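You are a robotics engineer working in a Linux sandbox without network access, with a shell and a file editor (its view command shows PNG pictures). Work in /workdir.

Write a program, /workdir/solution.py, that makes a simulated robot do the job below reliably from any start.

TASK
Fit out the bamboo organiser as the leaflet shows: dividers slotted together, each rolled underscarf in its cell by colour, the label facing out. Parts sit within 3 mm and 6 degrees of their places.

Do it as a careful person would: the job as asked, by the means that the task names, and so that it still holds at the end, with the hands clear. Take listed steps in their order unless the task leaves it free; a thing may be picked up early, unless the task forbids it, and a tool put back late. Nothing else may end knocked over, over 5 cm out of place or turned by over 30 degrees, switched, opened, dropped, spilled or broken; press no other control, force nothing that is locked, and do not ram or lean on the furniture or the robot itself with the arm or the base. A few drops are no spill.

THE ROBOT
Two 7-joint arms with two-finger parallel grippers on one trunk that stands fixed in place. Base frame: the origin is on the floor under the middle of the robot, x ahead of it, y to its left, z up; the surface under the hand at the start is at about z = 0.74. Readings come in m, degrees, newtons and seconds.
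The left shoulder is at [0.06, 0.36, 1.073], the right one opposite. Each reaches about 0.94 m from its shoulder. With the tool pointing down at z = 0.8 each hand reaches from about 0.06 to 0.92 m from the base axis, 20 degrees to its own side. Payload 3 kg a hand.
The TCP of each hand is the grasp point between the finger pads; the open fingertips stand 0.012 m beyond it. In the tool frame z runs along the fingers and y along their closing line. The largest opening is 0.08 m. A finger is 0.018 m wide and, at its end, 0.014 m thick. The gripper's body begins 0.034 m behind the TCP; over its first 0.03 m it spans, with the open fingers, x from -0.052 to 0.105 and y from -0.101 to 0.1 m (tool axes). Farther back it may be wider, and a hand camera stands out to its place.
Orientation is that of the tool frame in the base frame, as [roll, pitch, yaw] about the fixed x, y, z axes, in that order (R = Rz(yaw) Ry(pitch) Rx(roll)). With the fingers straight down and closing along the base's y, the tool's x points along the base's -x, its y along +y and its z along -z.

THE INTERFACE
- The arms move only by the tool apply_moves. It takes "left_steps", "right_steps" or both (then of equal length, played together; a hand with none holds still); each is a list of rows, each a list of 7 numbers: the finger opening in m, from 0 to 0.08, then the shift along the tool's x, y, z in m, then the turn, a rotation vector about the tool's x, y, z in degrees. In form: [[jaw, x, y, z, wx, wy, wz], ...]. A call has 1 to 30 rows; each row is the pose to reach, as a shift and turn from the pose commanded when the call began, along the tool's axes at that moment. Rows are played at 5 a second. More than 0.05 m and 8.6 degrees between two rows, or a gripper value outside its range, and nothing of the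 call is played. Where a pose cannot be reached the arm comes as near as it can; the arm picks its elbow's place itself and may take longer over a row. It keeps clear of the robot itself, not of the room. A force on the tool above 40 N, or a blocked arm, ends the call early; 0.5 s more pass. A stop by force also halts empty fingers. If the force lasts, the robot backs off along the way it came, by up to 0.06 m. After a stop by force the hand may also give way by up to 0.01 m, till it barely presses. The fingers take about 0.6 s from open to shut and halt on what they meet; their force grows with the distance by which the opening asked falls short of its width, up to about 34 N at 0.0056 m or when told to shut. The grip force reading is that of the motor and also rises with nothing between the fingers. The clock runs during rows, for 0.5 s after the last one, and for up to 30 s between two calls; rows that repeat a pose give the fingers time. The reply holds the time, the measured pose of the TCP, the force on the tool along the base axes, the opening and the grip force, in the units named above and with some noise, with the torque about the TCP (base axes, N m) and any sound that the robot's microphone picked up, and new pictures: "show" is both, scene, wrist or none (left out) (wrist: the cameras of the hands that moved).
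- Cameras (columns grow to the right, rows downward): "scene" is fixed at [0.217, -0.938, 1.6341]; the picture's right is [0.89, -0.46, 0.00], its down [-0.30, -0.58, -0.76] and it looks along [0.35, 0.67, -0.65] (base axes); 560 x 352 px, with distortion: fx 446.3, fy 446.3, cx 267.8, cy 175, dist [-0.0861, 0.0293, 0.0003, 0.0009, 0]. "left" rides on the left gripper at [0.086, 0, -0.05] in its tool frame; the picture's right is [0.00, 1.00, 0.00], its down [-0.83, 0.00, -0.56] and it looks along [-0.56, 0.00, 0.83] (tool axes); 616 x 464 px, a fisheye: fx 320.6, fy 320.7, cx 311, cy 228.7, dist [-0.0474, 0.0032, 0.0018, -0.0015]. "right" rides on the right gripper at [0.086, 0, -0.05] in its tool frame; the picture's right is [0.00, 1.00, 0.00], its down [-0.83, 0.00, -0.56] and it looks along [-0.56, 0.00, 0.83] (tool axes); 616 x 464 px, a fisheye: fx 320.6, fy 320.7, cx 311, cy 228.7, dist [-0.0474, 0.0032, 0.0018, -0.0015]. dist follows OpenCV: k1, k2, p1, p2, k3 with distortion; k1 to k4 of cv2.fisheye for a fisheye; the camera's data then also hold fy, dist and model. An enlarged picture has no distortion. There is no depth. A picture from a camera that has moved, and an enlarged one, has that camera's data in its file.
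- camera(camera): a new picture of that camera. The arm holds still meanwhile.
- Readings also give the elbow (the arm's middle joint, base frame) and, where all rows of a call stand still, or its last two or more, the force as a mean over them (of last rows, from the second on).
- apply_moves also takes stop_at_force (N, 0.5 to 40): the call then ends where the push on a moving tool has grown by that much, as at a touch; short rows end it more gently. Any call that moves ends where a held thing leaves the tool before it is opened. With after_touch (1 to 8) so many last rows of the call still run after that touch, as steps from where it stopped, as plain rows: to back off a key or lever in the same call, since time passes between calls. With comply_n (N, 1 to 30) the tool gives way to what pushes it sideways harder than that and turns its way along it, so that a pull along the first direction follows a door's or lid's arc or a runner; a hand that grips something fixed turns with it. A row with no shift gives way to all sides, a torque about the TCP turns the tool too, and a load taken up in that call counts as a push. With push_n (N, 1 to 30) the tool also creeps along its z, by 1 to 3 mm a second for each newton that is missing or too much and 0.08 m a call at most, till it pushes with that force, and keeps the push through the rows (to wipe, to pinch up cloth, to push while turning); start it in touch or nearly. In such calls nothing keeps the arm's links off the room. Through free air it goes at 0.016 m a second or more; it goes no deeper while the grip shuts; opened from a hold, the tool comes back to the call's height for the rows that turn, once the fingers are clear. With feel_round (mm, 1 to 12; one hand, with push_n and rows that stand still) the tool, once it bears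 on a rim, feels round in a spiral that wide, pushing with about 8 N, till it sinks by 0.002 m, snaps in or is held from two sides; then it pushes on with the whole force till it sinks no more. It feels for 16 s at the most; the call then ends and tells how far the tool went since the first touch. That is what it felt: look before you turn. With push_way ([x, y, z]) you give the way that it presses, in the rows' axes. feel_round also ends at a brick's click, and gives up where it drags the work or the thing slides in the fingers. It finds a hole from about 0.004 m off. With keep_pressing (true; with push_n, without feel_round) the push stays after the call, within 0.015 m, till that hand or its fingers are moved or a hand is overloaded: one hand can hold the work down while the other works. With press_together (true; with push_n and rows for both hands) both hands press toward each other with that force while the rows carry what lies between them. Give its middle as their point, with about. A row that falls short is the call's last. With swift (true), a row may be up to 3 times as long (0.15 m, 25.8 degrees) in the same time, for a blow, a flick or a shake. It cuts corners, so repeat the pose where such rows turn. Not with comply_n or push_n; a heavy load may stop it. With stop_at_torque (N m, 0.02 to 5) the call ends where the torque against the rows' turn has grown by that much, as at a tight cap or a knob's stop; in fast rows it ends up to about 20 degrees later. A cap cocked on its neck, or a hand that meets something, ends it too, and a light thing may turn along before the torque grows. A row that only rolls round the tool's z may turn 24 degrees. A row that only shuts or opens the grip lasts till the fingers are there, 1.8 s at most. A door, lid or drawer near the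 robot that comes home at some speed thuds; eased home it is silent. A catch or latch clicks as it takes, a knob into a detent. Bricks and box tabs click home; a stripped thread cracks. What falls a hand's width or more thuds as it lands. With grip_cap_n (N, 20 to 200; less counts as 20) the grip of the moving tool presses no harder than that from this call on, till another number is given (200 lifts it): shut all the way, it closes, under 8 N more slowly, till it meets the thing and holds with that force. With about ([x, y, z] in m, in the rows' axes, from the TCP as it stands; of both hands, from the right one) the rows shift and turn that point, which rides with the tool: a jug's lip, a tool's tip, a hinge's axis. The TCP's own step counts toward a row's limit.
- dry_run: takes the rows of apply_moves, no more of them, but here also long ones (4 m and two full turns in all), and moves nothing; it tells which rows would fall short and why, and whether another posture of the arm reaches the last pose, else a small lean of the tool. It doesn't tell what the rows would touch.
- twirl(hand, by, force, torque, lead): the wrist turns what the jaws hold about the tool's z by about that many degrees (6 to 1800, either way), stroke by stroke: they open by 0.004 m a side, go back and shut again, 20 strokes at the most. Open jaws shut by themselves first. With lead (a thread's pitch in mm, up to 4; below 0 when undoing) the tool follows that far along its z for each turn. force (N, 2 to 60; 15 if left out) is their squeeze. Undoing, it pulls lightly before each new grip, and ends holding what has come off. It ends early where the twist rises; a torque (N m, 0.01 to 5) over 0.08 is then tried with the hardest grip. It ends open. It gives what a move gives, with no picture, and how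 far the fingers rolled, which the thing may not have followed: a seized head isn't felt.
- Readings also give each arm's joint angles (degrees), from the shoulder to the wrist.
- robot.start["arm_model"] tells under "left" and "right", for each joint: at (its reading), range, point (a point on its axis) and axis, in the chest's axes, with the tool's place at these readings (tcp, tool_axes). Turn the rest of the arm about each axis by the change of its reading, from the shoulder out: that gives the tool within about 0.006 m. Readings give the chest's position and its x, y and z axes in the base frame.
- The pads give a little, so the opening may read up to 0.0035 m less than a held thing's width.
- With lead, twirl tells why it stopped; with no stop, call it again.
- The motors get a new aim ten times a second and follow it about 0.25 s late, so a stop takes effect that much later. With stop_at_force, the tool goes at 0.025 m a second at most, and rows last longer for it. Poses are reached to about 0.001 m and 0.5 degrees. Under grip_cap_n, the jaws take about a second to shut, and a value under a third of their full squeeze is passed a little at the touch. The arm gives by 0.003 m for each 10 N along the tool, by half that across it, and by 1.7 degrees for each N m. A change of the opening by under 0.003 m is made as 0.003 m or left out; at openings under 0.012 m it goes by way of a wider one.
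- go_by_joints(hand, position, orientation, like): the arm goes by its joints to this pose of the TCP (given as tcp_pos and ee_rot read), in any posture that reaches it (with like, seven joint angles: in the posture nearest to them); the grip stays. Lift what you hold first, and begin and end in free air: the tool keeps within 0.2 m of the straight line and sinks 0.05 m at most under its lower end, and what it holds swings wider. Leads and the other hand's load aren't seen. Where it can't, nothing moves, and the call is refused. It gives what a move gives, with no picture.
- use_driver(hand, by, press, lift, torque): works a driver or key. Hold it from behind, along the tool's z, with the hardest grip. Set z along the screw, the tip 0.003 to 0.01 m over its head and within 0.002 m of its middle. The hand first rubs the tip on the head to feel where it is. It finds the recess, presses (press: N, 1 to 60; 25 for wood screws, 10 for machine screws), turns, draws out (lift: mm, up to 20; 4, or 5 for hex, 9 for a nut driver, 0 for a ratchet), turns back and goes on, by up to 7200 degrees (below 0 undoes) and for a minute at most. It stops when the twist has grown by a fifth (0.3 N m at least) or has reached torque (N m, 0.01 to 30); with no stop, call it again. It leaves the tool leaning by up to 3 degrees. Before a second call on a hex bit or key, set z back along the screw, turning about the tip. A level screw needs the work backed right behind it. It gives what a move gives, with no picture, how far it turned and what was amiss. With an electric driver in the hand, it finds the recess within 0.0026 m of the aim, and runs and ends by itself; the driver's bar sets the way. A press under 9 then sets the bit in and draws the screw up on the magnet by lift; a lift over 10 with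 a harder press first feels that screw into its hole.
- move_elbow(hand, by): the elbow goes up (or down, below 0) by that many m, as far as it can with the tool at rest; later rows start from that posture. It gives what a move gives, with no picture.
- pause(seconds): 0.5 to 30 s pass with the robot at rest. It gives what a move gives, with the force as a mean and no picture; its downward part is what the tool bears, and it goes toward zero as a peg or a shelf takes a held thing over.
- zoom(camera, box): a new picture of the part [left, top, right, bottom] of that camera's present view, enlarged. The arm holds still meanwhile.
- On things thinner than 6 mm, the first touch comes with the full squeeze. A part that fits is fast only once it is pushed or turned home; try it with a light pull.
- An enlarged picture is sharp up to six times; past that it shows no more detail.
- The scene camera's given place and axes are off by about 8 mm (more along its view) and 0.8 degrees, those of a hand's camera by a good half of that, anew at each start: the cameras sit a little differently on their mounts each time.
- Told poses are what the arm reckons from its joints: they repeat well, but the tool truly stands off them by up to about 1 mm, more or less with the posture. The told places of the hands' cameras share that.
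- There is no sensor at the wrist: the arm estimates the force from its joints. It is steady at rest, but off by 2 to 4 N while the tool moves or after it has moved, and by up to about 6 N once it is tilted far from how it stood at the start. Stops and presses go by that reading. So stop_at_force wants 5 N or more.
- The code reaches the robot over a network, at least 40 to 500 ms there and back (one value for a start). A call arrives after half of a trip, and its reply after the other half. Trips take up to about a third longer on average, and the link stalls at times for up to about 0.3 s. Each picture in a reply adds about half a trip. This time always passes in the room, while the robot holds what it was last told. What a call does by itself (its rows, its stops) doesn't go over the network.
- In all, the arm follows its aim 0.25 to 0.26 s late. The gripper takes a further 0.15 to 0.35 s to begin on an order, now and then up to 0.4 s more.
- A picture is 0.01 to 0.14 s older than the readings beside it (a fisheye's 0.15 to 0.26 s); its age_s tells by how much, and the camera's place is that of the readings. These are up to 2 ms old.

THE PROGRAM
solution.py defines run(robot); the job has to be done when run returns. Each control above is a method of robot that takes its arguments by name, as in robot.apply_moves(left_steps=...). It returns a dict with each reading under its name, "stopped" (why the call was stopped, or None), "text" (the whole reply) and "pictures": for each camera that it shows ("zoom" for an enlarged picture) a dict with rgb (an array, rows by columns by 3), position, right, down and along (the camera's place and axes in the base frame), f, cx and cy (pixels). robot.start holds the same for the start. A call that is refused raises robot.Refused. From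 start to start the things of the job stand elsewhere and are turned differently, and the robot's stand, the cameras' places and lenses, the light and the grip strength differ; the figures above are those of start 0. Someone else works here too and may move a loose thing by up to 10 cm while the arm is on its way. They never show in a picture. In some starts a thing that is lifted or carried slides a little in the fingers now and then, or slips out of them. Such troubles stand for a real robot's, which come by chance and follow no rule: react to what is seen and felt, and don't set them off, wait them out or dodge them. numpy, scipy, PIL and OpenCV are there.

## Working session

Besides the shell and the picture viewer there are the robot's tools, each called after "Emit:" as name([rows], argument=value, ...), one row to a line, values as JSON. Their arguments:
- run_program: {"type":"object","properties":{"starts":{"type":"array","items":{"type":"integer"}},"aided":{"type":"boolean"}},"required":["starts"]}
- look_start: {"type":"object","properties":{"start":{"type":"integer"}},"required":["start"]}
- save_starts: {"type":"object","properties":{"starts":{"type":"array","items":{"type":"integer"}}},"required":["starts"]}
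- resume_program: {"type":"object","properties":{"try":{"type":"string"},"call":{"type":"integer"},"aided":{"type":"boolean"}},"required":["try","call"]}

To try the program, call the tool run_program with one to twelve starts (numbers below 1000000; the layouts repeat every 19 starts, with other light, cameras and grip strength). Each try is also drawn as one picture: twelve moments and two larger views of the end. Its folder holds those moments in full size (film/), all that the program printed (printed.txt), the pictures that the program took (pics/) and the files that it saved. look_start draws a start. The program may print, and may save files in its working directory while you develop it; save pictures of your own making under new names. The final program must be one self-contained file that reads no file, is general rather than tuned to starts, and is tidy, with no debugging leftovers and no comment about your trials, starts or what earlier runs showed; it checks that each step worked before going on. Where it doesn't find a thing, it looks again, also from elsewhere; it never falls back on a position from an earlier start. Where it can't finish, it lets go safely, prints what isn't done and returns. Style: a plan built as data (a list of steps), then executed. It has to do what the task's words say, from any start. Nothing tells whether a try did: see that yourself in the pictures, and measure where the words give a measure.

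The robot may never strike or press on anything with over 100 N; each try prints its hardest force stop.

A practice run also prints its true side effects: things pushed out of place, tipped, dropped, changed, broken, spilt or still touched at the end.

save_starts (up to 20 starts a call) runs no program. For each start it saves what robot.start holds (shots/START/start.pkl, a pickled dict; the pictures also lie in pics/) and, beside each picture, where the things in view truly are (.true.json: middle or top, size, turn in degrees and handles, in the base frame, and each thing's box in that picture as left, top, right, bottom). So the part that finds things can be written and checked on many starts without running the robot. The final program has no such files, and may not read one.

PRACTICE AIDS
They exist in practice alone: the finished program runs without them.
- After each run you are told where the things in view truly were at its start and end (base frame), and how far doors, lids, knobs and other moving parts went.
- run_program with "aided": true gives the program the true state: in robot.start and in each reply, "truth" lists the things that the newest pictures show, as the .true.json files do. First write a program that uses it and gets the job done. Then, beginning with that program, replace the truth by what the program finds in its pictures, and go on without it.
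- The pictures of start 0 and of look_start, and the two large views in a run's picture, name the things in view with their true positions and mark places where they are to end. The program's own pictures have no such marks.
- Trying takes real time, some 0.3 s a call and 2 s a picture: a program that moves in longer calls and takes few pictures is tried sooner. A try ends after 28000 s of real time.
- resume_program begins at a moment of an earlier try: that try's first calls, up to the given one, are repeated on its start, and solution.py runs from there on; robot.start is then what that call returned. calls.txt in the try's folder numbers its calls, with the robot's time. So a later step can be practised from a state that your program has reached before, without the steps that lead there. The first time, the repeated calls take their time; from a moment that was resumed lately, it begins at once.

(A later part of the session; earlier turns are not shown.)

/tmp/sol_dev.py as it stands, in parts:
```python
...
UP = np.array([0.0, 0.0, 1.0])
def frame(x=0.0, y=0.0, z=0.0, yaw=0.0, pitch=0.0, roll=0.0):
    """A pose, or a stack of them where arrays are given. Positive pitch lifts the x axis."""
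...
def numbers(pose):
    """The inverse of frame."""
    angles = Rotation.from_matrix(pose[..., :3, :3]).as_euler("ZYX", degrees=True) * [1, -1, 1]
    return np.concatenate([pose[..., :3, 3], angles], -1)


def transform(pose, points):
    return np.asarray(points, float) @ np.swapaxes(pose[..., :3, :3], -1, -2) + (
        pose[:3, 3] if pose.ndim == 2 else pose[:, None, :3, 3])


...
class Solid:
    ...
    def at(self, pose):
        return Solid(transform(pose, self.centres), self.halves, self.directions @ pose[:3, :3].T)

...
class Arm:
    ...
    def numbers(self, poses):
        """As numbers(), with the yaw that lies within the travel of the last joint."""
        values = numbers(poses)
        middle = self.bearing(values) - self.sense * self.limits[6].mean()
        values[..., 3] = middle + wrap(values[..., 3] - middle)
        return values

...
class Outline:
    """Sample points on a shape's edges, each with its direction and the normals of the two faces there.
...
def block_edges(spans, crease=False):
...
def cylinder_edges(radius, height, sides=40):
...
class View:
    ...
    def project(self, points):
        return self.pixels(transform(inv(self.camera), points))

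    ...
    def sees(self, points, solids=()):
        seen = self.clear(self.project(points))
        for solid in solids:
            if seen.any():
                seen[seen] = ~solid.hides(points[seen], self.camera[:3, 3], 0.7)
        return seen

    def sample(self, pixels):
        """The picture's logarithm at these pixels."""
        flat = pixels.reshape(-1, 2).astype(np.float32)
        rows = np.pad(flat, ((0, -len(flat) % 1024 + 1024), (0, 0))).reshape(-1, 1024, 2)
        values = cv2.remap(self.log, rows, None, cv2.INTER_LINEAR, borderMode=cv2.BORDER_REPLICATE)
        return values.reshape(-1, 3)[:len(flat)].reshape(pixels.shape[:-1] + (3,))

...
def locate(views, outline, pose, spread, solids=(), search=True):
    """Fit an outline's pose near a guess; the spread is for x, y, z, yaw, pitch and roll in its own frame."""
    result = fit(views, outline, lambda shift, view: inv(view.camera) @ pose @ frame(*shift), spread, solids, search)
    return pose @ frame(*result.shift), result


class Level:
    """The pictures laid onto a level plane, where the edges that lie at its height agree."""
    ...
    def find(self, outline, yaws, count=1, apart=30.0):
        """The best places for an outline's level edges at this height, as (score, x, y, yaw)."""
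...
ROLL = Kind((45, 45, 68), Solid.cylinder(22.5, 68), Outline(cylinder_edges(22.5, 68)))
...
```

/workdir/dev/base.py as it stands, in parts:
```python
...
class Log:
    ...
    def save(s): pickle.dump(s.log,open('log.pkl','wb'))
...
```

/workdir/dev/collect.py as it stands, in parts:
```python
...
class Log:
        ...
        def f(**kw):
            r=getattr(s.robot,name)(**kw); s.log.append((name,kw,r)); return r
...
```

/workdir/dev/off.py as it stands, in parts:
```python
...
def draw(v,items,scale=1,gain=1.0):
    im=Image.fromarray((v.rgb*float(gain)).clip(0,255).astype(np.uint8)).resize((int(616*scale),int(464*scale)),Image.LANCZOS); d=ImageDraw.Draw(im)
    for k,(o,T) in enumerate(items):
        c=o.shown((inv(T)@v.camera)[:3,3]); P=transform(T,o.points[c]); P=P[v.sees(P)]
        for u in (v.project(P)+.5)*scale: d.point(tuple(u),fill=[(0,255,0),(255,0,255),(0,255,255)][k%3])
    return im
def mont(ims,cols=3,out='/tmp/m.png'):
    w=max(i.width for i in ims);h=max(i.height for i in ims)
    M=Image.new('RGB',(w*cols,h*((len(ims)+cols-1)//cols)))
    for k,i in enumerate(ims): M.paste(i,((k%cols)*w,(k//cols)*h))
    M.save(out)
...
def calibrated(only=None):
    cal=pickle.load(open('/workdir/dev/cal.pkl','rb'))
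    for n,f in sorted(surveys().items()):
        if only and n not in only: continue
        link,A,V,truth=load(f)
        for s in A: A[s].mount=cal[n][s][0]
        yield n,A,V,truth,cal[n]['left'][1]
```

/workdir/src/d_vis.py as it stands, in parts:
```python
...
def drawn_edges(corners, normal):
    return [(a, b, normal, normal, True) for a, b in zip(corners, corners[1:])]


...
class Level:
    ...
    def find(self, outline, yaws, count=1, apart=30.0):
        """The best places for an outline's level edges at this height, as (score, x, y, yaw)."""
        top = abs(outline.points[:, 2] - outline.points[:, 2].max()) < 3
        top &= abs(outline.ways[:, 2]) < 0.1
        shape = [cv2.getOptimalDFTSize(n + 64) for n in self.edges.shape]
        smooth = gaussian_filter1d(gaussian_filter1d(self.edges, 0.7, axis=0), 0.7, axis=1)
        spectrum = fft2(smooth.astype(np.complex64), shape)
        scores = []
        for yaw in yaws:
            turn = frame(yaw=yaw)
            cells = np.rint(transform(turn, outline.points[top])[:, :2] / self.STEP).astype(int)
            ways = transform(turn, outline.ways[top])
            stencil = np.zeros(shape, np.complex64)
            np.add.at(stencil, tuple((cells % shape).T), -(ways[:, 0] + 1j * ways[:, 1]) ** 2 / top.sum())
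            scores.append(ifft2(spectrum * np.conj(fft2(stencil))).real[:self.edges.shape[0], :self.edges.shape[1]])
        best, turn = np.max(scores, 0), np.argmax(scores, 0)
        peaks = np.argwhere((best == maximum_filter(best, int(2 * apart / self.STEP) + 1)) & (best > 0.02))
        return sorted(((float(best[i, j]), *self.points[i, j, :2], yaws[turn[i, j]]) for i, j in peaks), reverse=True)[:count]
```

```bash
cd /workdir/dev && cat > t9.py <<'E'
from off import *
ims=[]
for n,A,V,truth,B in calibrated([41,43,47,49]):
    t0=time.time()
    rolls=np.array([np.array(t['centre'])*1000 for t in truth if 'rolled' in t['name']])
    yaws=[t['yaw'] for t in truth if 'rolled' in t['name']]
    lv=Level(V['right'],808,(280,960,-440,220))
    c=lv.find(ROLL.outline,[0],12,20)
    out=[]
    for x in c:
        T,r=locate(V['right'],ROLL.outline,frame(x[1],x[2],774),(3,3,0,0,0,0))
        k=norm(rolls[:,:2]-x[1:3],axis=1).argmin()
        out.append('%.2f(%.1f,%.1f)'%(r.support,*(T[:2,3]-rolls[k,:2])))
    print(n,' '.join(out),round(time.time()-t0,1))
    if n in(41,43):
        for u in V['right'][3],V['right'][2]:
            im=draw(u,[(ROLL.outline,frame(*p)) for p in rolls],3,1.3); ims.append(im.crop((0,100,1000,900)) if u is V['right'][3] else im.crop((450,0,1450,800)))
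mont(ims,2)
E
python t9.py
```

```text
41 0.55(-1.6,-0.4) 0.43(-1.7,2.7) 0.49(-0.9,-0.2) 0.56(-2.3,0.5) 0.53(0.3,0.1) 0.42(-0.8,0.1) 0.47(0.1,-0.3) 0.58(-0.2,-0.4) 0.47(0.0,0.9) 0.45(117.9,-14.8) 0.49(121.2,-45.3) 0.39(86.8,190.2) 1.2
43 0.55(0.4,0.1) 0.56(-2.2,2.9) 0.40(0.1,-0.3) 0.50(0.7,-1.5) 0.55(-0.3,-0.8) 0.49(-1.1,-0.3) 0.47(-0.3,-0.1) 0.50(0.9,-0.7) 0.37(-0.1,-0.5) 0.45(97.7,22.7) 0.44(96.3,-5.9) 0.37(85.8,233.5) 1.1
47 0.44(-2.3,-0.7) 0.54(-0.6,-1.0) 0.41(-1.3,-1.0) 0.43(-3.5,-0.8) 0.44(-1.8,-0.9) 0.46(1.0,-1.7) 0.43(-1.4,-0.5) 0.45(0.1,-0.9) 0.37(110.8,91.7) 0.37(-0.4,-1.1) 0.49(108.8,122.5) 0.27(79.0,326.3) 1.2
49 0.50(-0.2,-0.4) 0.45(0.1,-0.6) 0.43(0.5,0.8) 0.48(-0.2,-0.5) 0.47(-0.8,0.1) 0.45(-3.5,-0.1) 0.48(0.2,-0.6) 0.47(0.5,-0.9) 0.40(59.0,131.7) 0.40(-0.0,0.9) 0.36(62.1,162.1) 0.13(-32.4,35.5) 1.1
```

View /tmp/m.png

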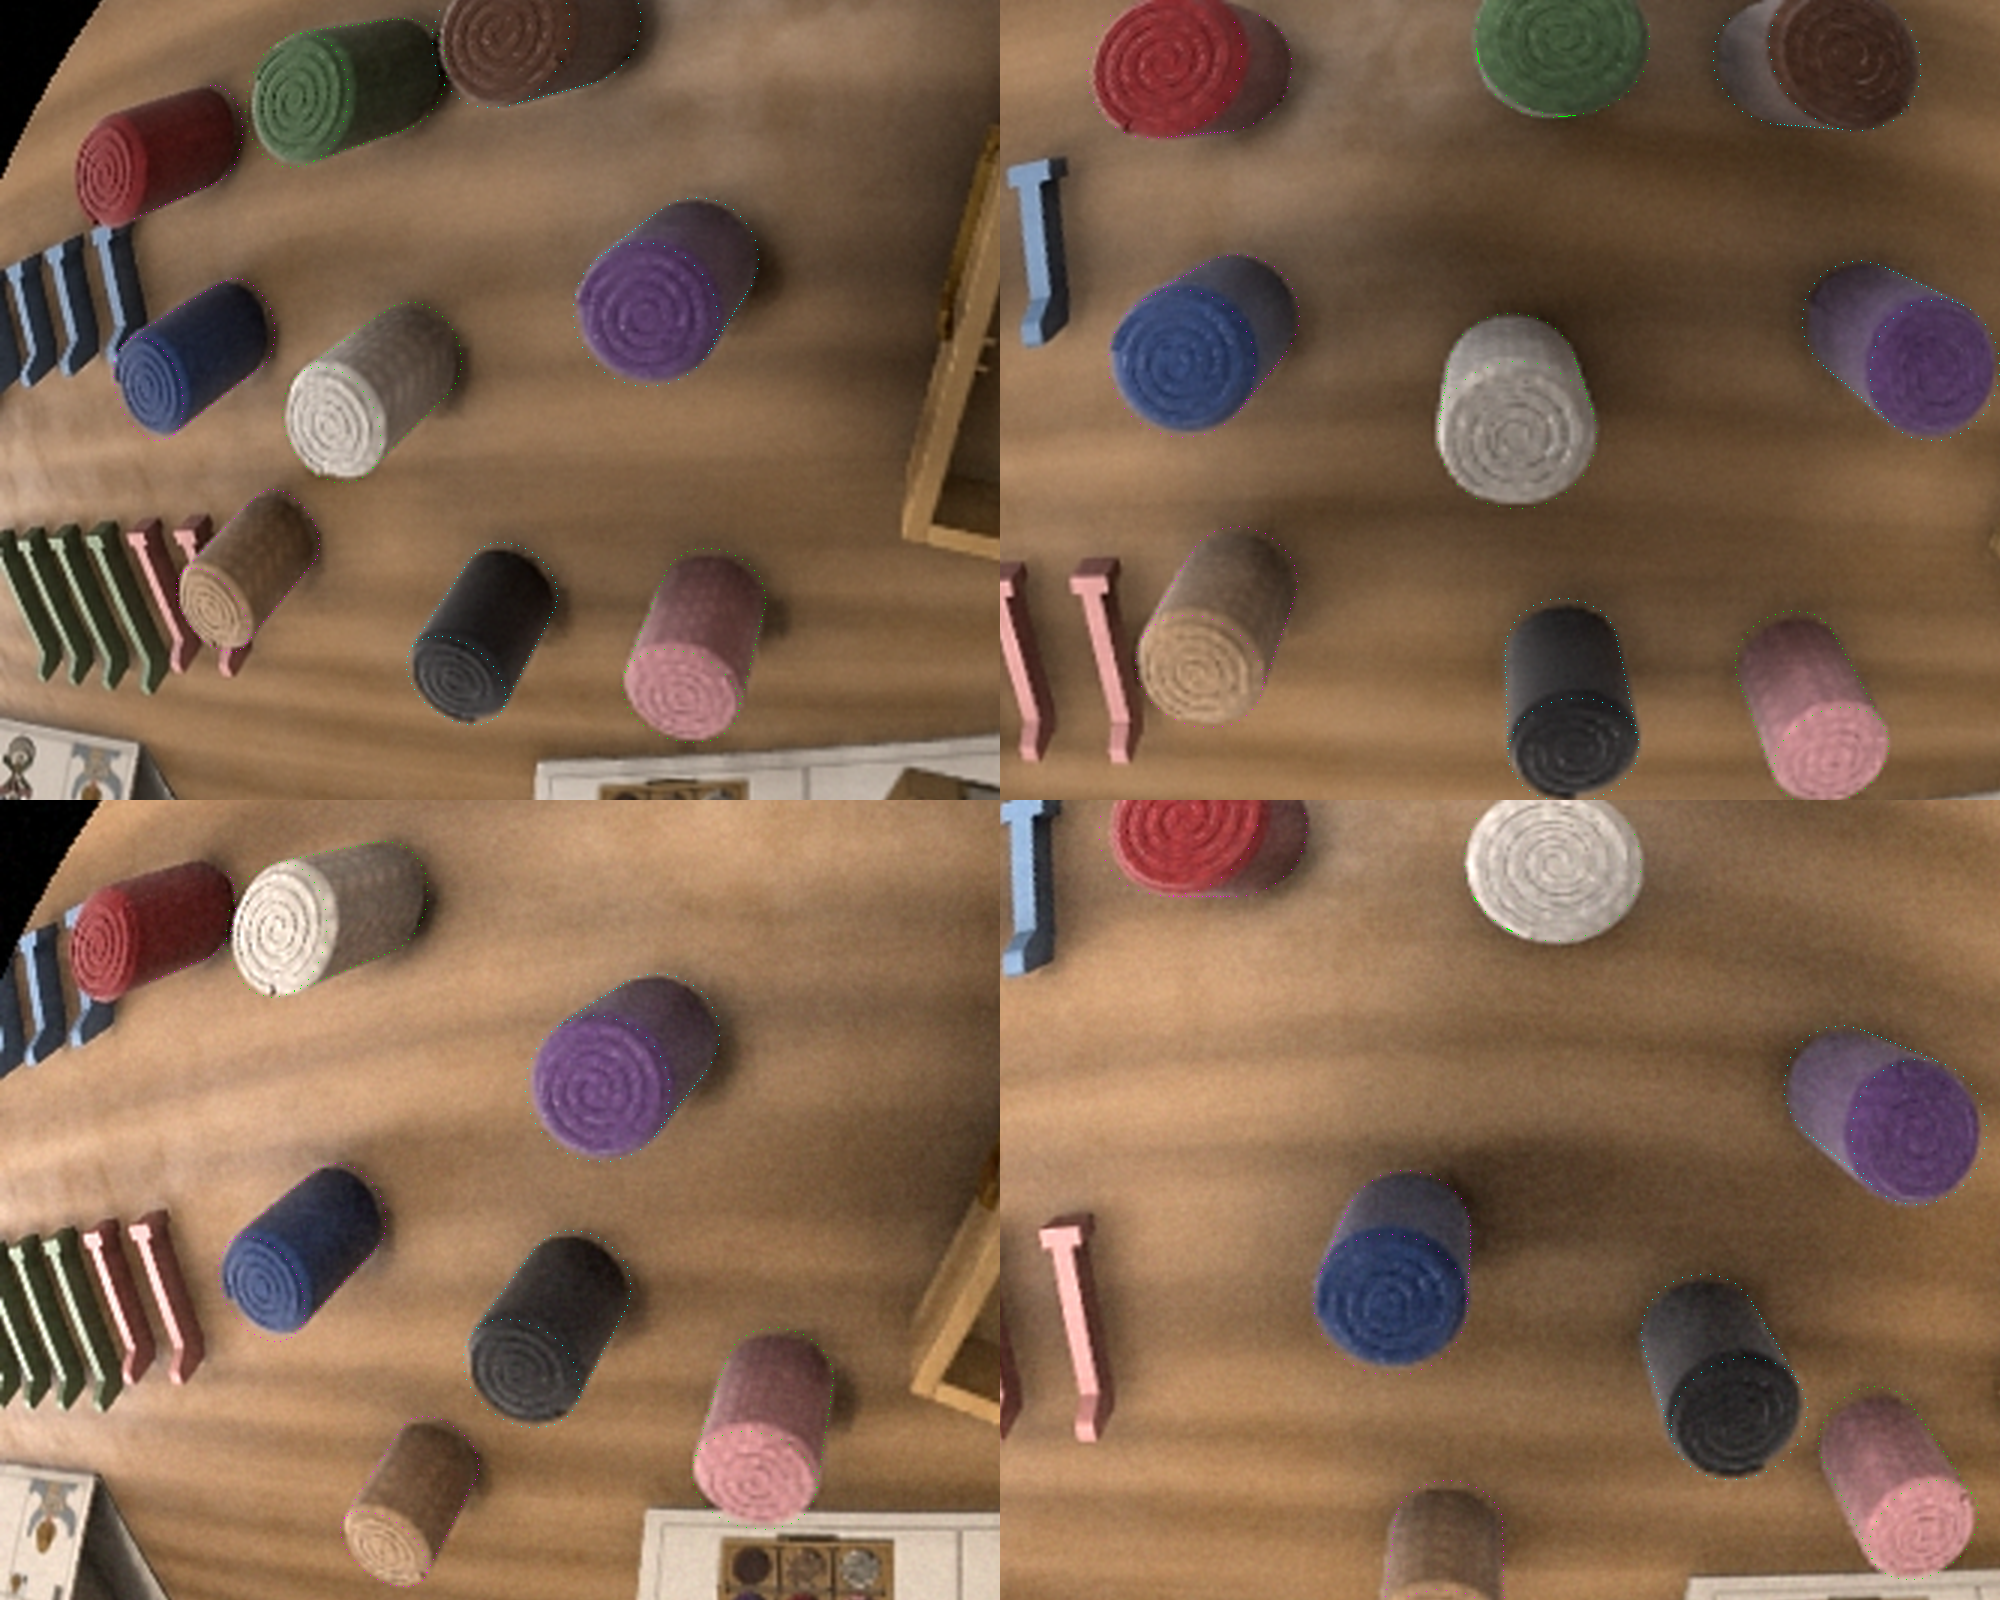

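```bash
cd /workdir/dev && cat > t10.py <<'E'
from off import *
D=list(calibrated([41,43,47,49,54,56]))
for rad,top,bot in [(22.5,34,-34),(22,32,-34),(22,31,-34),(22,30,-34),(21.5,32,-34),(21.5,31,-34),(22.5,30,-34),(21.7,31.5,-33),(21,33,-34),(22,31,-32)]:
    o=Outline(cylinder_edges(rad,top-bot)); o.points[:,2]+=(top+bot)/2
    S=[];E=[]
    for n,A,V,truth,B in D:
        rolls=np.array([np.array(t['centre'])*1000 for t in truth if 'rolled' in t['name']])
        sol=[ROLL.solid.at(frame(*p)) for p in rolls]
        for k,p in enumerate(rolls):
            T,r=locate(V['right'],o,frame(*p),(2,2,0,0,0,0),sol[:k]+sol[k+1:],search=False)
            S.append(r.support);E.append((T[:3,3]-p)[:2])
    print(rad,top,bot,np.mean(S).round(3),np.min(S).round(2),np.mean(E,0),np.std(E,0))
E
python t10.py; cat > t11.py <<'E'
from off import *
names='white tan brown pink red purple green blue black'.split()
g=np.mgrid[-14:15:2.,-14:15:2.].reshape(2,-1).T; g=g[norm(g,axis=1)<15]; g=np.c_[g,np.full(len(g),33)]
C=[]
for n,A,V,truth,B in calibrated():
    rolls=np.array([np.array(t['centre'])*1000 for t in V['right'][2].truth+V['right'][3].truth if 'rolled' in t['name']])
    rolls=None
    for u in V['right']:
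        r=[np.array(t['centre'])*1000 for t in u.truth if 'rolled' in t['name']]
        if len(r)==9: rolls=r;break
    row=[]
    for p in rolls:
        cs=[np.median(u.sample(u.project(g+p)),0) for u in V['right'] if u.sees(g+p).all()]
        row.append(np.median(cs,0))
    C.append(row)
C=np.array(C); np.save('/tmp/C.npy',C)
D=C-C.mean(1,keepdims=True)
for k in range(9): print(names[k],C[:,k].mean(0),D[:,k].mean(0),D[:,k].std(0),(D[:,k]-D[:,k].mean(1,keepdims=True)).std(0))
print(C.mean(1))
E
python t11.py
```

```text
22.5 34 -34 0.468 0.36 [-0.05 -0.4 ] [0.59 0.56]
22 32 -34 0.498 0.38 [ 0.1 -0.1] [0.56 0.61]
22 31 -34 0.517 0.41 [ 0.14 -0.05] [0.48 0.71]
22 30 -34 0.529 0.43 [0.14 0.04] [0.47 0.67]
21.5 32 -34 0.503 0.39 [0.33 0.13] [0.66 0.74]
21.5 31 -34 0.501 0.39 [0.37 0.19] [0.56 0.77]
22.5 30 -34 0.591 0.44 [-0.08 -0.35] [0.44 0.62]
21.7 31.5 -33 0.523 0.41 [0.3  0.06] [0.63 0.71]
21 33 -34 0.488 0.31 [0.37 0.2 ] [0.81 0.66]
22 31 -32 0.56 0.46 [ 0.16 -0.07] [0.59 0.69]
white [5.13 5.08 5.02] [0.49 0.61 0.56] [0.04 0.04 0.04] [0.01 0.   0.  ]
tan [5.04 4.85 4.64] [0.4  0.39 0.18] [0.04 0.04 0.04] [0.01 0.01 0.01]
brown [4.43 4.14 3.98] [-0.21 -0.33 -0.48] [0.05 0.06 0.07] [0.01 0.01 0.01]
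pink [5.06 4.76 4.77] [0.42 0.3  0.31] [0.06 0.07 0.06] [0.01 0.01 0.01]
red [4.82 4.08 4.1 ] [ 0.18 -0.38 -0.36] [0.05 0.1  0.09] [0.05 0.03 0.02]
purple [4.51 4.25 4.59] [-0.13 -0.22  0.13] [0.05 0.06 0.04] [0.01 0.02 0.02]
green [4.32 4.51 4.22] [-0.32  0.04 -0.24] [0.06 0.05 0.06] [0.01 0.01 0.01]
blue [4.28 4.39 4.69] [-0.36 -0.07  0.23] [0.06 0.05 0.04] [0.03 0.   0.03]
black [4.17 4.13 4.12] [-0.47 -0.34 -0.34] [0.09 0.09 0.08] [0.01 0.   0.01]
[[4.5  4.3  4.29]
 [4.66 4.47 4.44]
 [4.67 4.5  4.51]
 [4.67 4.5  4.5 ]
 [4.75 4.49 4.45]
 [4.66 4.47 4.45]
 [4.45 4.3  4.3 ]
 [4.39 4.2  4.17]
 [4.51 4.35 4.34]
 [4.84 4.69 4.65]
 [4.61 4.43 4.43]
 [4.64 4.48 4.5 ]
 [4.63 4.47 4.46]
 [4.9  4.74 4.75]
 [4.89 4.73 4.75]
 [4.47 4.32 4.35]]
```

```bash
cd /workdir/dev && sed -i 's/^for rad,top,bot in .*/for rad,top,bot in [(22.5,30,-32),(22.5,30,-30),(23,30,-32),(22.5,28,-32),(23,28,-30),(22.5,31,-31),(22.5,29,-29),(22.3,30,-31),(22.7,30,-31),(22.5,32,-32)]:/' t10.py && python t10.py
cat > t12.py <<'E'
from off import *
# leaflet edges
ims=[]
for n,A,V,truth,B in calibrated([41,45,49,54]):
    t=[t for t in truth if 'leaflet' in t['name']][0]
    T=frame(*np.array(t['centre'][:2])*1000,740,t['yaw']+90)
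    o=Outline(block_edges((-96.5,96.5,-210,210,0,265),True))
    ims+= [draw(V['left'][k],[(o,T)],1,1.3) for k in (1,2)]+[draw(V['right'][2],[(o,T)],1,1.3)]
mont(ims,3)
E
python t12.py
```

```text
22.5 30 -32 0.636 0.5 [-0.   -0.37] [0.51 0.63]
22.5 30 -30 0.69 0.53 [-0.1  -0.33] [0.51 0.63]
23 30 -32 0.633 0.37 [-0.17 -0.46] [0.57 0.58]
22.5 28 -32 0.634 0.5 [ 0.3  -0.39] [0.57 0.7 ]
23 28 -30 0.681 0.52 [ 0.3  -0.59] [0.59 0.63]
22.5 31 -31 0.629 0.49 [-0.09 -0.37] [0.57 0.63]
22.5 29 -29 0.699 0.56 [-0.17 -0.3 ] [0.53 0.62]
22.3 30 -31 0.633 0.5 [-0.02 -0.21] [0.54 0.64]
22.7 30 -31 0.678 0.5 [-0.07 -0.43] [0.53 0.62]
22.5 32 -32 0.566 0.37 [-0.06 -0.4 ] [0.68 0.62]
```

View /tmp/m.png

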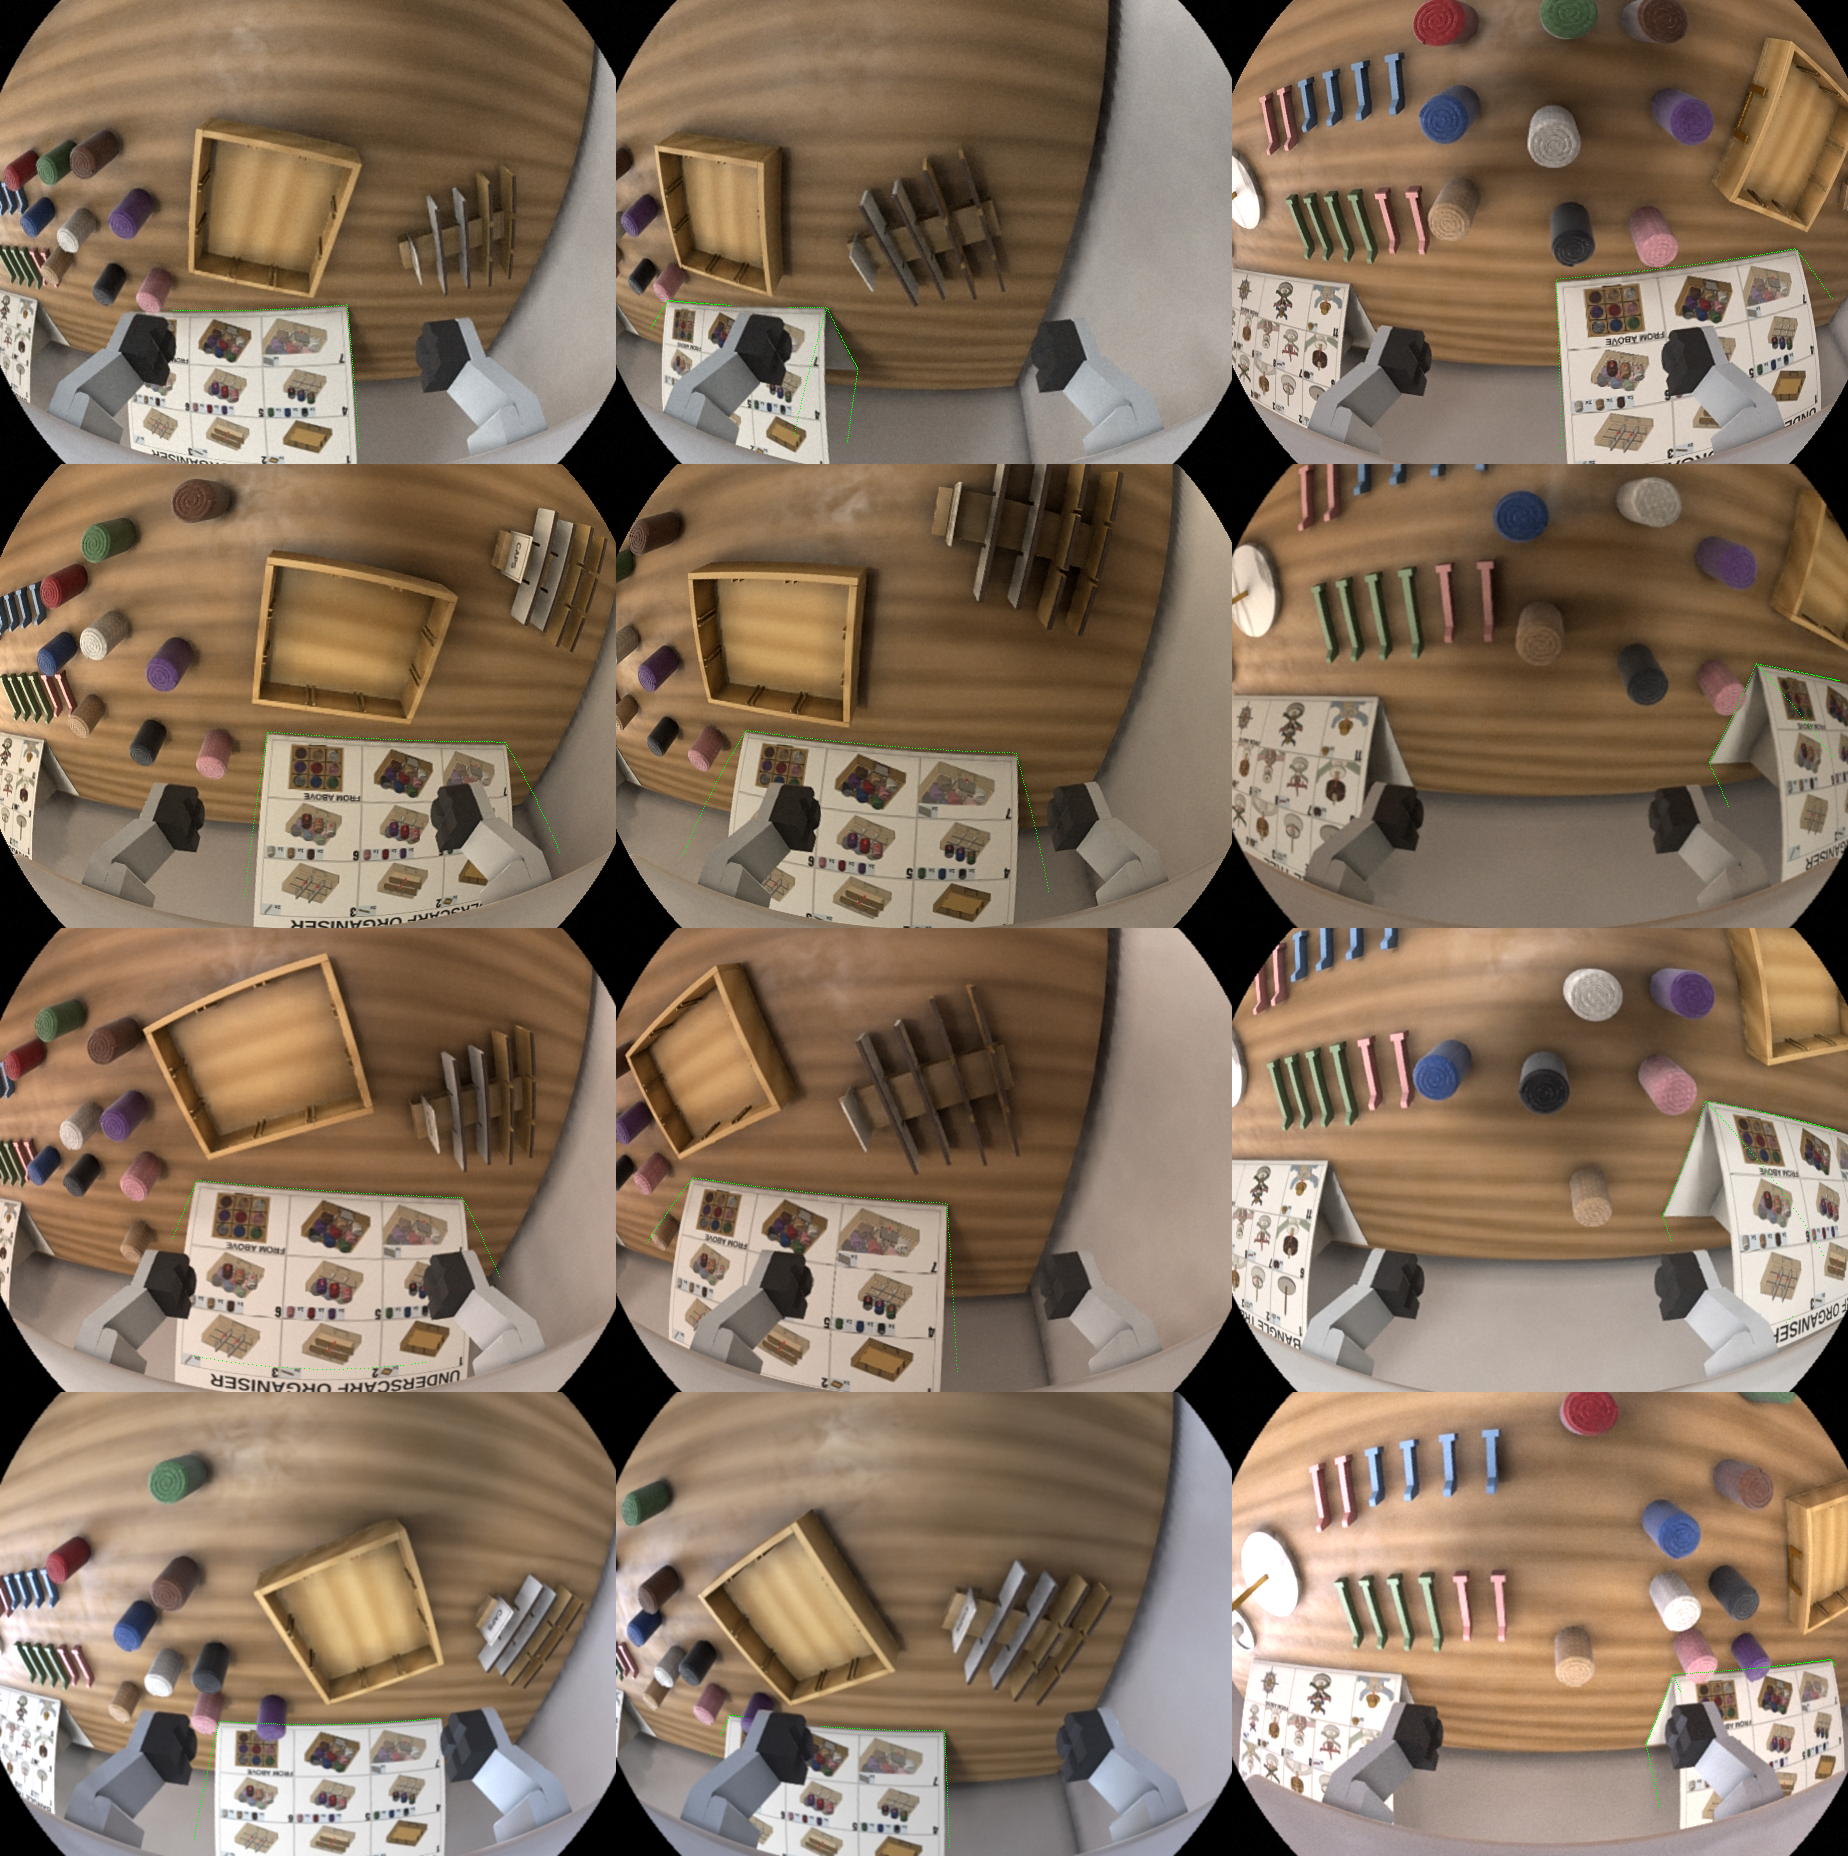

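```bash
cd /workdir && python - <<'E'
import re
p='src/d_vis.py'; s=open(p).read()
s=s.replace("shape = [cv2.getOptimalDFTSize(n + 64) for n in self.edges.shape]","border = int(norm(outline.points[top, :2], axis=1).max() / self.STEP)\n        shape = [cv2.getOptimalDFTSize(n + border) for n in self.edges.shape]")
open(p,'w').write(s)
E
cd dev && cat > t13.py <<'E'
from off import *
def line(length): return Outline(drawn_edges([(0,-length/2,0),(0,length/2,0)],UP))
LEAN=frame(pitch=-26.8)
SH=Outline(drawn_edges(transform(LEAN,[(0,210,297),(0,210,0),(0,-210,0),(0,-210,297)]),-LEAN[:3,0]),6)
for n,A,V,truth,B in calibrated():
    t=[t for t in truth if 'leaflet' in t['name']][0]
    T=frame(*np.array(t['centre'][:2])*1000,740,t['yaw']+90)@frame(-96.5)
    t0=time.time()
    views=V['left'][:3]+V['right'][:5]
    lv=Level(views,740,(300,1200,-800,760))
    out=[]
    for sc,x,y,yaw in lv.find(line(420),np.arange(-12,12.1,1),7,40):
        P,r=locate(views,SH,frame(x,y,740,yaw),(4,25,0,1,0,0))
        out.append('%.2f/%.2f(%d,%d,%d)'%(sc,r.support,*numbers(P)[[0,1,3]]))
    print(n,numbers(T)[[0,1,3]].round(),' '.join(out))
    print('   wall',[np.round(c,2).tolist() for c in lv.find(line(500),np.arange(80,100.1,1),2,60)],round(time.time()-t0,1))
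E
python t13.py
```

```text
38 [822.  45.   0.] 0.64/0.64(824,44,0) 0.33/0.38(825,-573,0) 0.29/0.55(1025,-529,0) 0.29/0.26(651,-443,0) 0.28/0.17(388,10,-3) 0.28/0.17(384,-76,-3) 0.27/0.17(481,300,0)
   wall [[0.48, 652.0, 546.0, 90.0], [0.25, 752.0, -602.0, 94.0]] 1.8
39 [841. 118.   2.] 0.67/0.82(843,119,1) 0.36/0.57(877,-624,0) 0.33/0.20(443,84,-3) 0.31/0.73(1077,-323,0) 0.30/0.16(451,202,-5) 0.27/0.16(379,-207,-1) 0.27/0.38(703,-516,0)
   wall [[0.47, 614.0, 546.0, 91.0], [0.23, 800.0, -588.0, 90.0]] 1.7
40 [875.  62.  -1.] 0.68/0.48(309,-146,0) 0.49/0.65(878,63,-1) 0.41/0.57(926,-575,0) 0.32/0.27(589,362,-1) 0.30/0.18(426,-260,-2) 0.28/0.18(436,-1,-2) 0.28/0.16(434,-55,-2)
   wall [[0.41, 666.0, 600.0, 92.0], [0.24, 850.0, -538.0, 90.0]] 1.8
41 [877. -35.   6.] 0.67/0.59(310,-169,0) 0.62/0.76(881,-35,6) 0.35/0.60(928,-629,0) 0.34/0.22(525,-269,-2) 0.34/0.26(529,-145,-2) 0.28/0.32(753,-424,0) 0.27/0.19(590,289,-2)
   wall [[0.44, 654.0, 546.0, 91.0], [0.23, 850.0, -592.0, 84.0]] 1.8
42 [863.  88.  -3.] 0.67/0.53(308,-212,0) 0.51/0.63(866,84,-2) 0.39/0.52(927,-583,0) 0.39/0.31(598,56,-1) 0.29/0.17(431,-127,-2) 0.28/0.15(434,-50,-2) 0.28/0.37(753,-472,0)
   wall [[0.48, 654.0, 596.0, 90.0], [0.23, 842.0, -522.0, 83.0]] 1.7
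43 [866.  39.   0.] 0.43/0.60(871,38,0) 0.41/0.34(622,264,-1) 0.31/0.20(540,336,-1) 0.31/0.38(878,-578,0) 0.30/0.31(703,-480,0) 0.29/0.21(380,-208,-1) 0.28/0.18(472,-305,-1)
   wall [[0.44, 634.0, 546.0, 91.0], [0.22, 794.0, -570.0, 83.0]] 1.6
44 [872.  45.   0.] 0.51/0.65(876,45,0) 0.37/0.64(877,-627,0) 0.27/0.34(703,-486,0) 0.27/0.29(623,306,0) 0.27/0.26(473,-304,-2) 0.27/0.21(541,336,0) 0.26/0.30(618,159,-2)
   wall [[0.44, 650.0, 548.0, 91.0], [0.26, 800.0, -588.0, 90.0]] 1.7
45 [788. 250.  -5.] 0.67/0.67(793,249,-5) 0.49/0.58(826,-630,0) 0.39/0.64(1027,-215,0) 0.35/0.31(524,171,-9) 0.29/0.21(419,-295,-2) 0.28/0.54(937,-199,-5) 0.28/0.54(937,-199,-5)
   wall [[0.41, 612.0, 628.0, 90.0], [0.29, 752.0, -488.0, 90.0]] 1.7
46 [855.  68.  -4.] 0.50/0.67(858,65,-3) 0.49/0.66(875,-604,0) 0.36/0.31(620,334,-2) 0.35/0.23(610,134,-2) 0.32/0.24(539,341,0) 0.29/0.61(1075,-384,0) 0.28/0.16(332,58,-1)
   wall [[0.37, 686.0, 648.0, 91.0], [0.28, 800.0, -488.0, 90.0]] 1.7
47 [823.  93.   5.] 0.68/0.78(825,92,5) 0.37/0.22(546,12,-1) 0.33/0.42(875,-574,0) 0.29/0.12(381,-171,-2) 0.29/0.14(378,-256,-2) 0.28/0.13(439,0,-3) 0.28/0.17(469,-389,-2)
   wall [[0.49, 648.0, 544.0, 90.0], [0.23, 808.0, -592.0, 84.0]] 1.7
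48 [901.  97.  -2.] 0.66/0.62(310,-153,0) 0.54/0.68(905,96,-1) 0.33/0.45(929,-575,0) 0.31/0.25(591,286,0) 0.30/0.26(594,237,1) 0.29/0.34(755,-487,0) 0.28/0.16(485,-89,-2)
   wall [[0.48, 638.0, 548.0, 91.0], [0.22, 852.0, -576.0, 85.0]] 1.7
49 [755. 148.  -5.] 0.72/0.77(756,148,-5) 0.40/0.51(825,-624,0) 0.33/0.57(1025,-304,0) 0.33/0.61(1025,-460,0) 0.28/0.20(652,-471,-1) 0.28/0.19(598,-273,3) 0.27/0.19(422,-302,-2)
   wall [[0.45, 648.0, 546.0, 91.0], [0.27, 752.0, -586.0, 90.0]] 1.6
50 [848. 112.  -3.] 0.65/0.74(851,113,-3) 0.40/0.57(875,-623,0) 0.35/0.27(545,-45,-1) 0.30/0.71(1076,-344,0) 0.26/0.22(470,280,0) 0.25/0.41(798,342,-3) 0.25/0.24(645,-324,2)
   wall [[0.46, 638.0, 548.0, 91.0], [0.26, 798.0, -586.0, 90.0]] 1.6
51 [841. -48.  -2.] 0.56/0.60(846,-48,-1) 0.33/0.52(876,-622,0) 0.32/0.22(549,67,-2) 0.31/0.21(599,224,-4) 0.28/0.21(469,-381,-1) 0.28/0.21(545,216,1) 0.28/0.31(677,-349,-4)
   wall [[0.5, 660.0, 548.0, 91.0], [0.28, 1090.0, -262.0, 90.0]] 1.7
54 [922. 145.   0.] 0.68/0.59(310,-166,0) 0.49/0.65(927,142,0) 0.45/0.56(926,287,0) 0.42/0.67(926,-590,0) 0.29/0.26(748,-349,1) 0.28/0.79(1127,-285,0) 0.28/0.21(520,-243,-2)
   wall [[0.38, 650.0, 644.0, 91.0], [0.25, 850.0, -488.0, 90.0]] 1.6
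56 [802.  -2.  -2.] 0.66/0.68(804,-2,-1) 0.39/0.48(826,-627,0) 0.31/0.33(530,181,-8) 0.31/0.28(516,88,-7) 0.29/0.20(421,-319,-2) 0.29/0.68(1028,-399,0) 0.29/0.18(420,-348,-2)
   wall [[0.47, 602.0, 548.0, 91.0], [0.28, 758.0, -588.0, 90.0]] 1.6
```

```bash
cd /workdir/dev && cat > t13.py <<'E'
from off import *
def line(length): return Outline(drawn_edges([(0,-length/2,0),(0,length/2,0)],UP))
LEAN=frame(pitch=-26.8)
SH=Outline(drawn_edges(transform(LEAN,[(0,210,297),(0,210,0),(0,-210,0),(0,-210,297)]),-LEAN[:3,0]),6)
def colour_of(views,points,solids=()):
    c=np.vstack([u.sample(u.project(points[u.sees(points,solids)])) for u in views]); return np.median(c,0)
for n,A,V,truth,B in calibrated():
    t0=time.time()
    views=V['left'][:3]+V['right'][:5]
    lv=Level(views,740,(600,1200,-800,760))
    out=[];feet=[]
    for sc,x,y,yaw in lv.find(line(420),np.arange(-12,12.1,1),7,40):
        P,r=locate(views,SH,frame(x,y,740,yaw),(4,25,0,1,0,0))
        ys=np.arange(-200,201,10.)
        a=colour_of(views,transform(P@LEAN,np.c_[0*ys,ys,0*ys+10])); b=colour_of(views,transform(P,np.c_[0*ys-15,ys,0*ys]))
        d=(b-a)@[1,0,-1]
        out.append('%.2f/%.2f/%.2f(%d,%d)'%(sc,r.support,d,*numbers(P)[[0,1]]))
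        if d>.25 and sc>.3 and P[0,3]<1000: feet.append(P[0,3])
    print(n,' '.join(out))
    c=[c for c in lv.find(line(140),[0],200,30) if c[1]>feet[0]+170][:3]
    print('   back',np.round(c,2)[:,:3].tolist(),round(time.time()-t0,1))
E
python t13.py
```

```text
38 0.64/0.64/0.47(824,44) 0.33/0.38/0.09(825,-573) 0.29/0.55/0.39(1025,-529) 0.29/0.26/0.08(651,-443) 0.25/0.40/0.03(652,-617) 0.21/0.37/-0.02(779,-380) 0.20/0.33/0.04(747,358)
   back [[0.4, 1028.0, 444.0], [0.35, 1024.0, -618.0], [0.3, 1026.0, -404.0]] 1.4
39 0.67/0.82/0.43(843,119) 0.36/0.57/0.32(877,-624) 0.31/0.73/0.45(1077,-323) 0.27/0.38/0.10(703,-516) 0.26/0.33/0.05(736,253) 0.26/0.31/0.04(735,218) 0.24/0.24/0.03(649,-127)
   back [[0.38, 1078.0, -194.0], [0.26, 1014.0, -210.0], [0.23, 1024.0, -352.0]] 1.3
40 0.49/0.65/0.45(878,63) 0.41/0.57/0.36(926,-575) 0.26/0.34/0.04(752,-390) 0.24/0.76/0.42(1127,-347) 0.23/0.44/0.10(753,-569) 0.22/0.66/-0.01(1029,-318) 0.19/0.23/-0.00(635,319)
   back [[0.3, 1126.0, -286.0], [0.27, 1128.0, 452.0], [0.24, 1076.0, -274.0]] 1.3
41 0.62/0.76/0.46(881,-35) 0.35/0.60/0.35(928,-629) 0.28/0.32/-0.00(753,-424) 0.24/0.40/0.07(751,-614) 0.22/0.67/0.38(1129,-434) 0.21/0.25/0.02(676,-316) 0.20/0.50/-0.02(1034,-316)
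   back [[0.32, 1130.0, -324.0], [0.26, 1128.0, 354.0], [0.21, 1076.0, -352.0]] 1.3
42 0.51/0.63/0.42(866,84) 0.39/0.52/0.35(927,-583) 0.28/0.37/0.13(753,-472) 0.25/0.35/0.01(787,340) 0.24/0.32/-0.01(598,57) 0.24/0.68/0.41(1128,-388) 0.24/0.46/0.04(753,-571)
   back [[0.3, 1128.0, -322.0], [0.29, 1130.0, -256.0], [0.24, 1128.0, 458.0]] 1.3
43 0.43/0.60/0.42(871,38) 0.41/0.34/-0.01(622,264) 0.31/0.38/-0.04(878,-578) 0.30/0.31/0.00(703,-480) 0.27/0.64/0.41(1079,-342) 0.22/0.35/0.06(681,-242) 0.20/0.59/-0.04(939,-367)
   back [[0.36, 1078.0, -306.0], [0.26, 1080.0, 402.0], [0.16, 1072.0, -622.0]] 1.3
44 0.51/0.65/0.46(876,45) 0.37/0.64/0.31(877,-627) 0.27/0.34/0.03(703,-486) 0.27/0.29/-0.03(623,306) 0.26/0.30/-0.04(618,159) 0.25/0.72/0.40(1078,-451) 0.24/0.72/0.43(1078,-355)
   back [[0.3, 1078.0, -374.0], [0.28, 1078.0, 426.0], [0.25, 1072.0, -622.0]] 1.2
45 0.67/0.67/0.44(793,249) 0.49/0.58/0.31(826,-630) 0.39/0.64/0.43(1027,-215) 0.28/0.54/-0.02(937,-199) 0.28/0.54/-0.02(937,-199) 0.28/0.49/-0.04(886,-332) 0.27/0.22/0.05(646,-324)
   back [[0.44, 1028.0, -150.0], [0.34, 1028.0, -398.0], [0.34, 1028.0, -456.0]] 1.3
46 0.50/0.67/0.44(858,65) 0.49/0.66/0.39(875,-604) 0.36/0.31/-0.00(620,334) 0.35/0.23/-0.02(610,134) 0.29/0.61/0.39(1075,-384) 0.28/0.23/-0.14(637,-72) 0.26/0.32/0.15(703,-336)
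   back [[0.34, 1076.0, -282.0], [0.33, 1078.0, -472.0], [0.3, 1078.0, 484.0]] 1.4
47 0.68/0.78/0.47(825,92) 0.33/0.42/-0.04(875,-574) 0.27/0.31/0.01(702,-465) 0.27/0.70/0.44(1075,-356) 0.25/0.66/0.38(1074,-505) 0.22/0.40/0.12(702,-616) 0.20/0.57/-0.02(982,-339)
   back [[0.32, 1076.0, -228.0], [0.3, 1074.0, -328.0], [0.22, 1074.0, -616.0]] 1.2
48 0.54/0.68/0.44(905,96) 0.33/0.45/-0.05(929,-575) 0.29/0.34/0.09(755,-487) 0.25/0.25/-0.01(638,317) 0.24/0.66/0.45(1131,-348) 0.22/0.58/-0.01(1034,-370) 0.21/0.52/-0.04(991,-338)
   back [[0.32, 1132.0, -230.0], [0.24, 1130.0, 452.0], [0.22, 1078.0, -346.0]] 1.3
49 0.72/0.77/0.44(756,148) 0.40/0.51/-0.01(825,-624) 0.33/0.57/0.48(1025,-304) 0.33/0.61/0.43(1025,-460) 0.28/0.20/0.07(652,-471) 0.26/0.56/-0.05(977,-298) 0.22/0.27/-0.04(782,-311)
   back [[0.36, 1024.0, -362.0], [0.34, 1026.0, -172.0], [0.33, 1026.0, -280.0]] 1.3
50 0.65/0.74/0.43(851,113) 0.40/0.57/0.35(875,-623) 0.30/0.71/0.46(1076,-344) 0.25/0.41/0.02(798,342) 0.25/0.24/0.06(645,-324) 0.23/0.47/-0.02(832,-307) 0.23/0.32/0.19(702,-494)
   back [[0.36, 1078.0, -208.0], [0.34, 1076.0, -364.0], [0.25, 1024.0, -346.0]] 1.3
51 0.56/0.60/0.41(846,-48) 0.33/0.52/0.32(876,-622) 0.28/0.31/-0.05(677,-349) 0.28/0.27/0.02(623,270) 0.28/0.24/0.02(622,234) 0.27/0.30/-0.02(670,-464) 0.24/0.30/0.03(683,-215)
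   back [[0.32, 1080.0, 354.0], [0.32, 1078.0, -350.0], [0.23, 1034.0, 390.0]] 1.3
54 0.49/0.65/0.46(927,142) 0.45/0.56/0.46(926,287) 0.42/0.67/0.27(926,-590) 0.29/0.26/0.05(748,-349) 0.28/0.79/0.38(1127,-285) 0.28/0.80/0.40(1126,-331) 0.28/0.29/0.10(744,-229)
   back [[0.36, 1128.0, -200.0], [0.2, 1126.0, -478.0], [0.2, 1124.0, 478.0]] 1.2
56 0.66/0.68/0.46(804,-2) 0.39/0.48/0.34(826,-627) 0.29/0.68/0.42(1028,-399) 0.27/0.29/0.12(652,-435) 0.22/0.59/-0.03(971,-397) 0.22/0.58/-0.03(928,-404) 0.17/0.21/-0.03(673,-84)
   back [[0.35, 1028.0, -354.0], [0.28, 1020.0, -620.0], [0.25, 1030.0, 418.0]] 1.3
```

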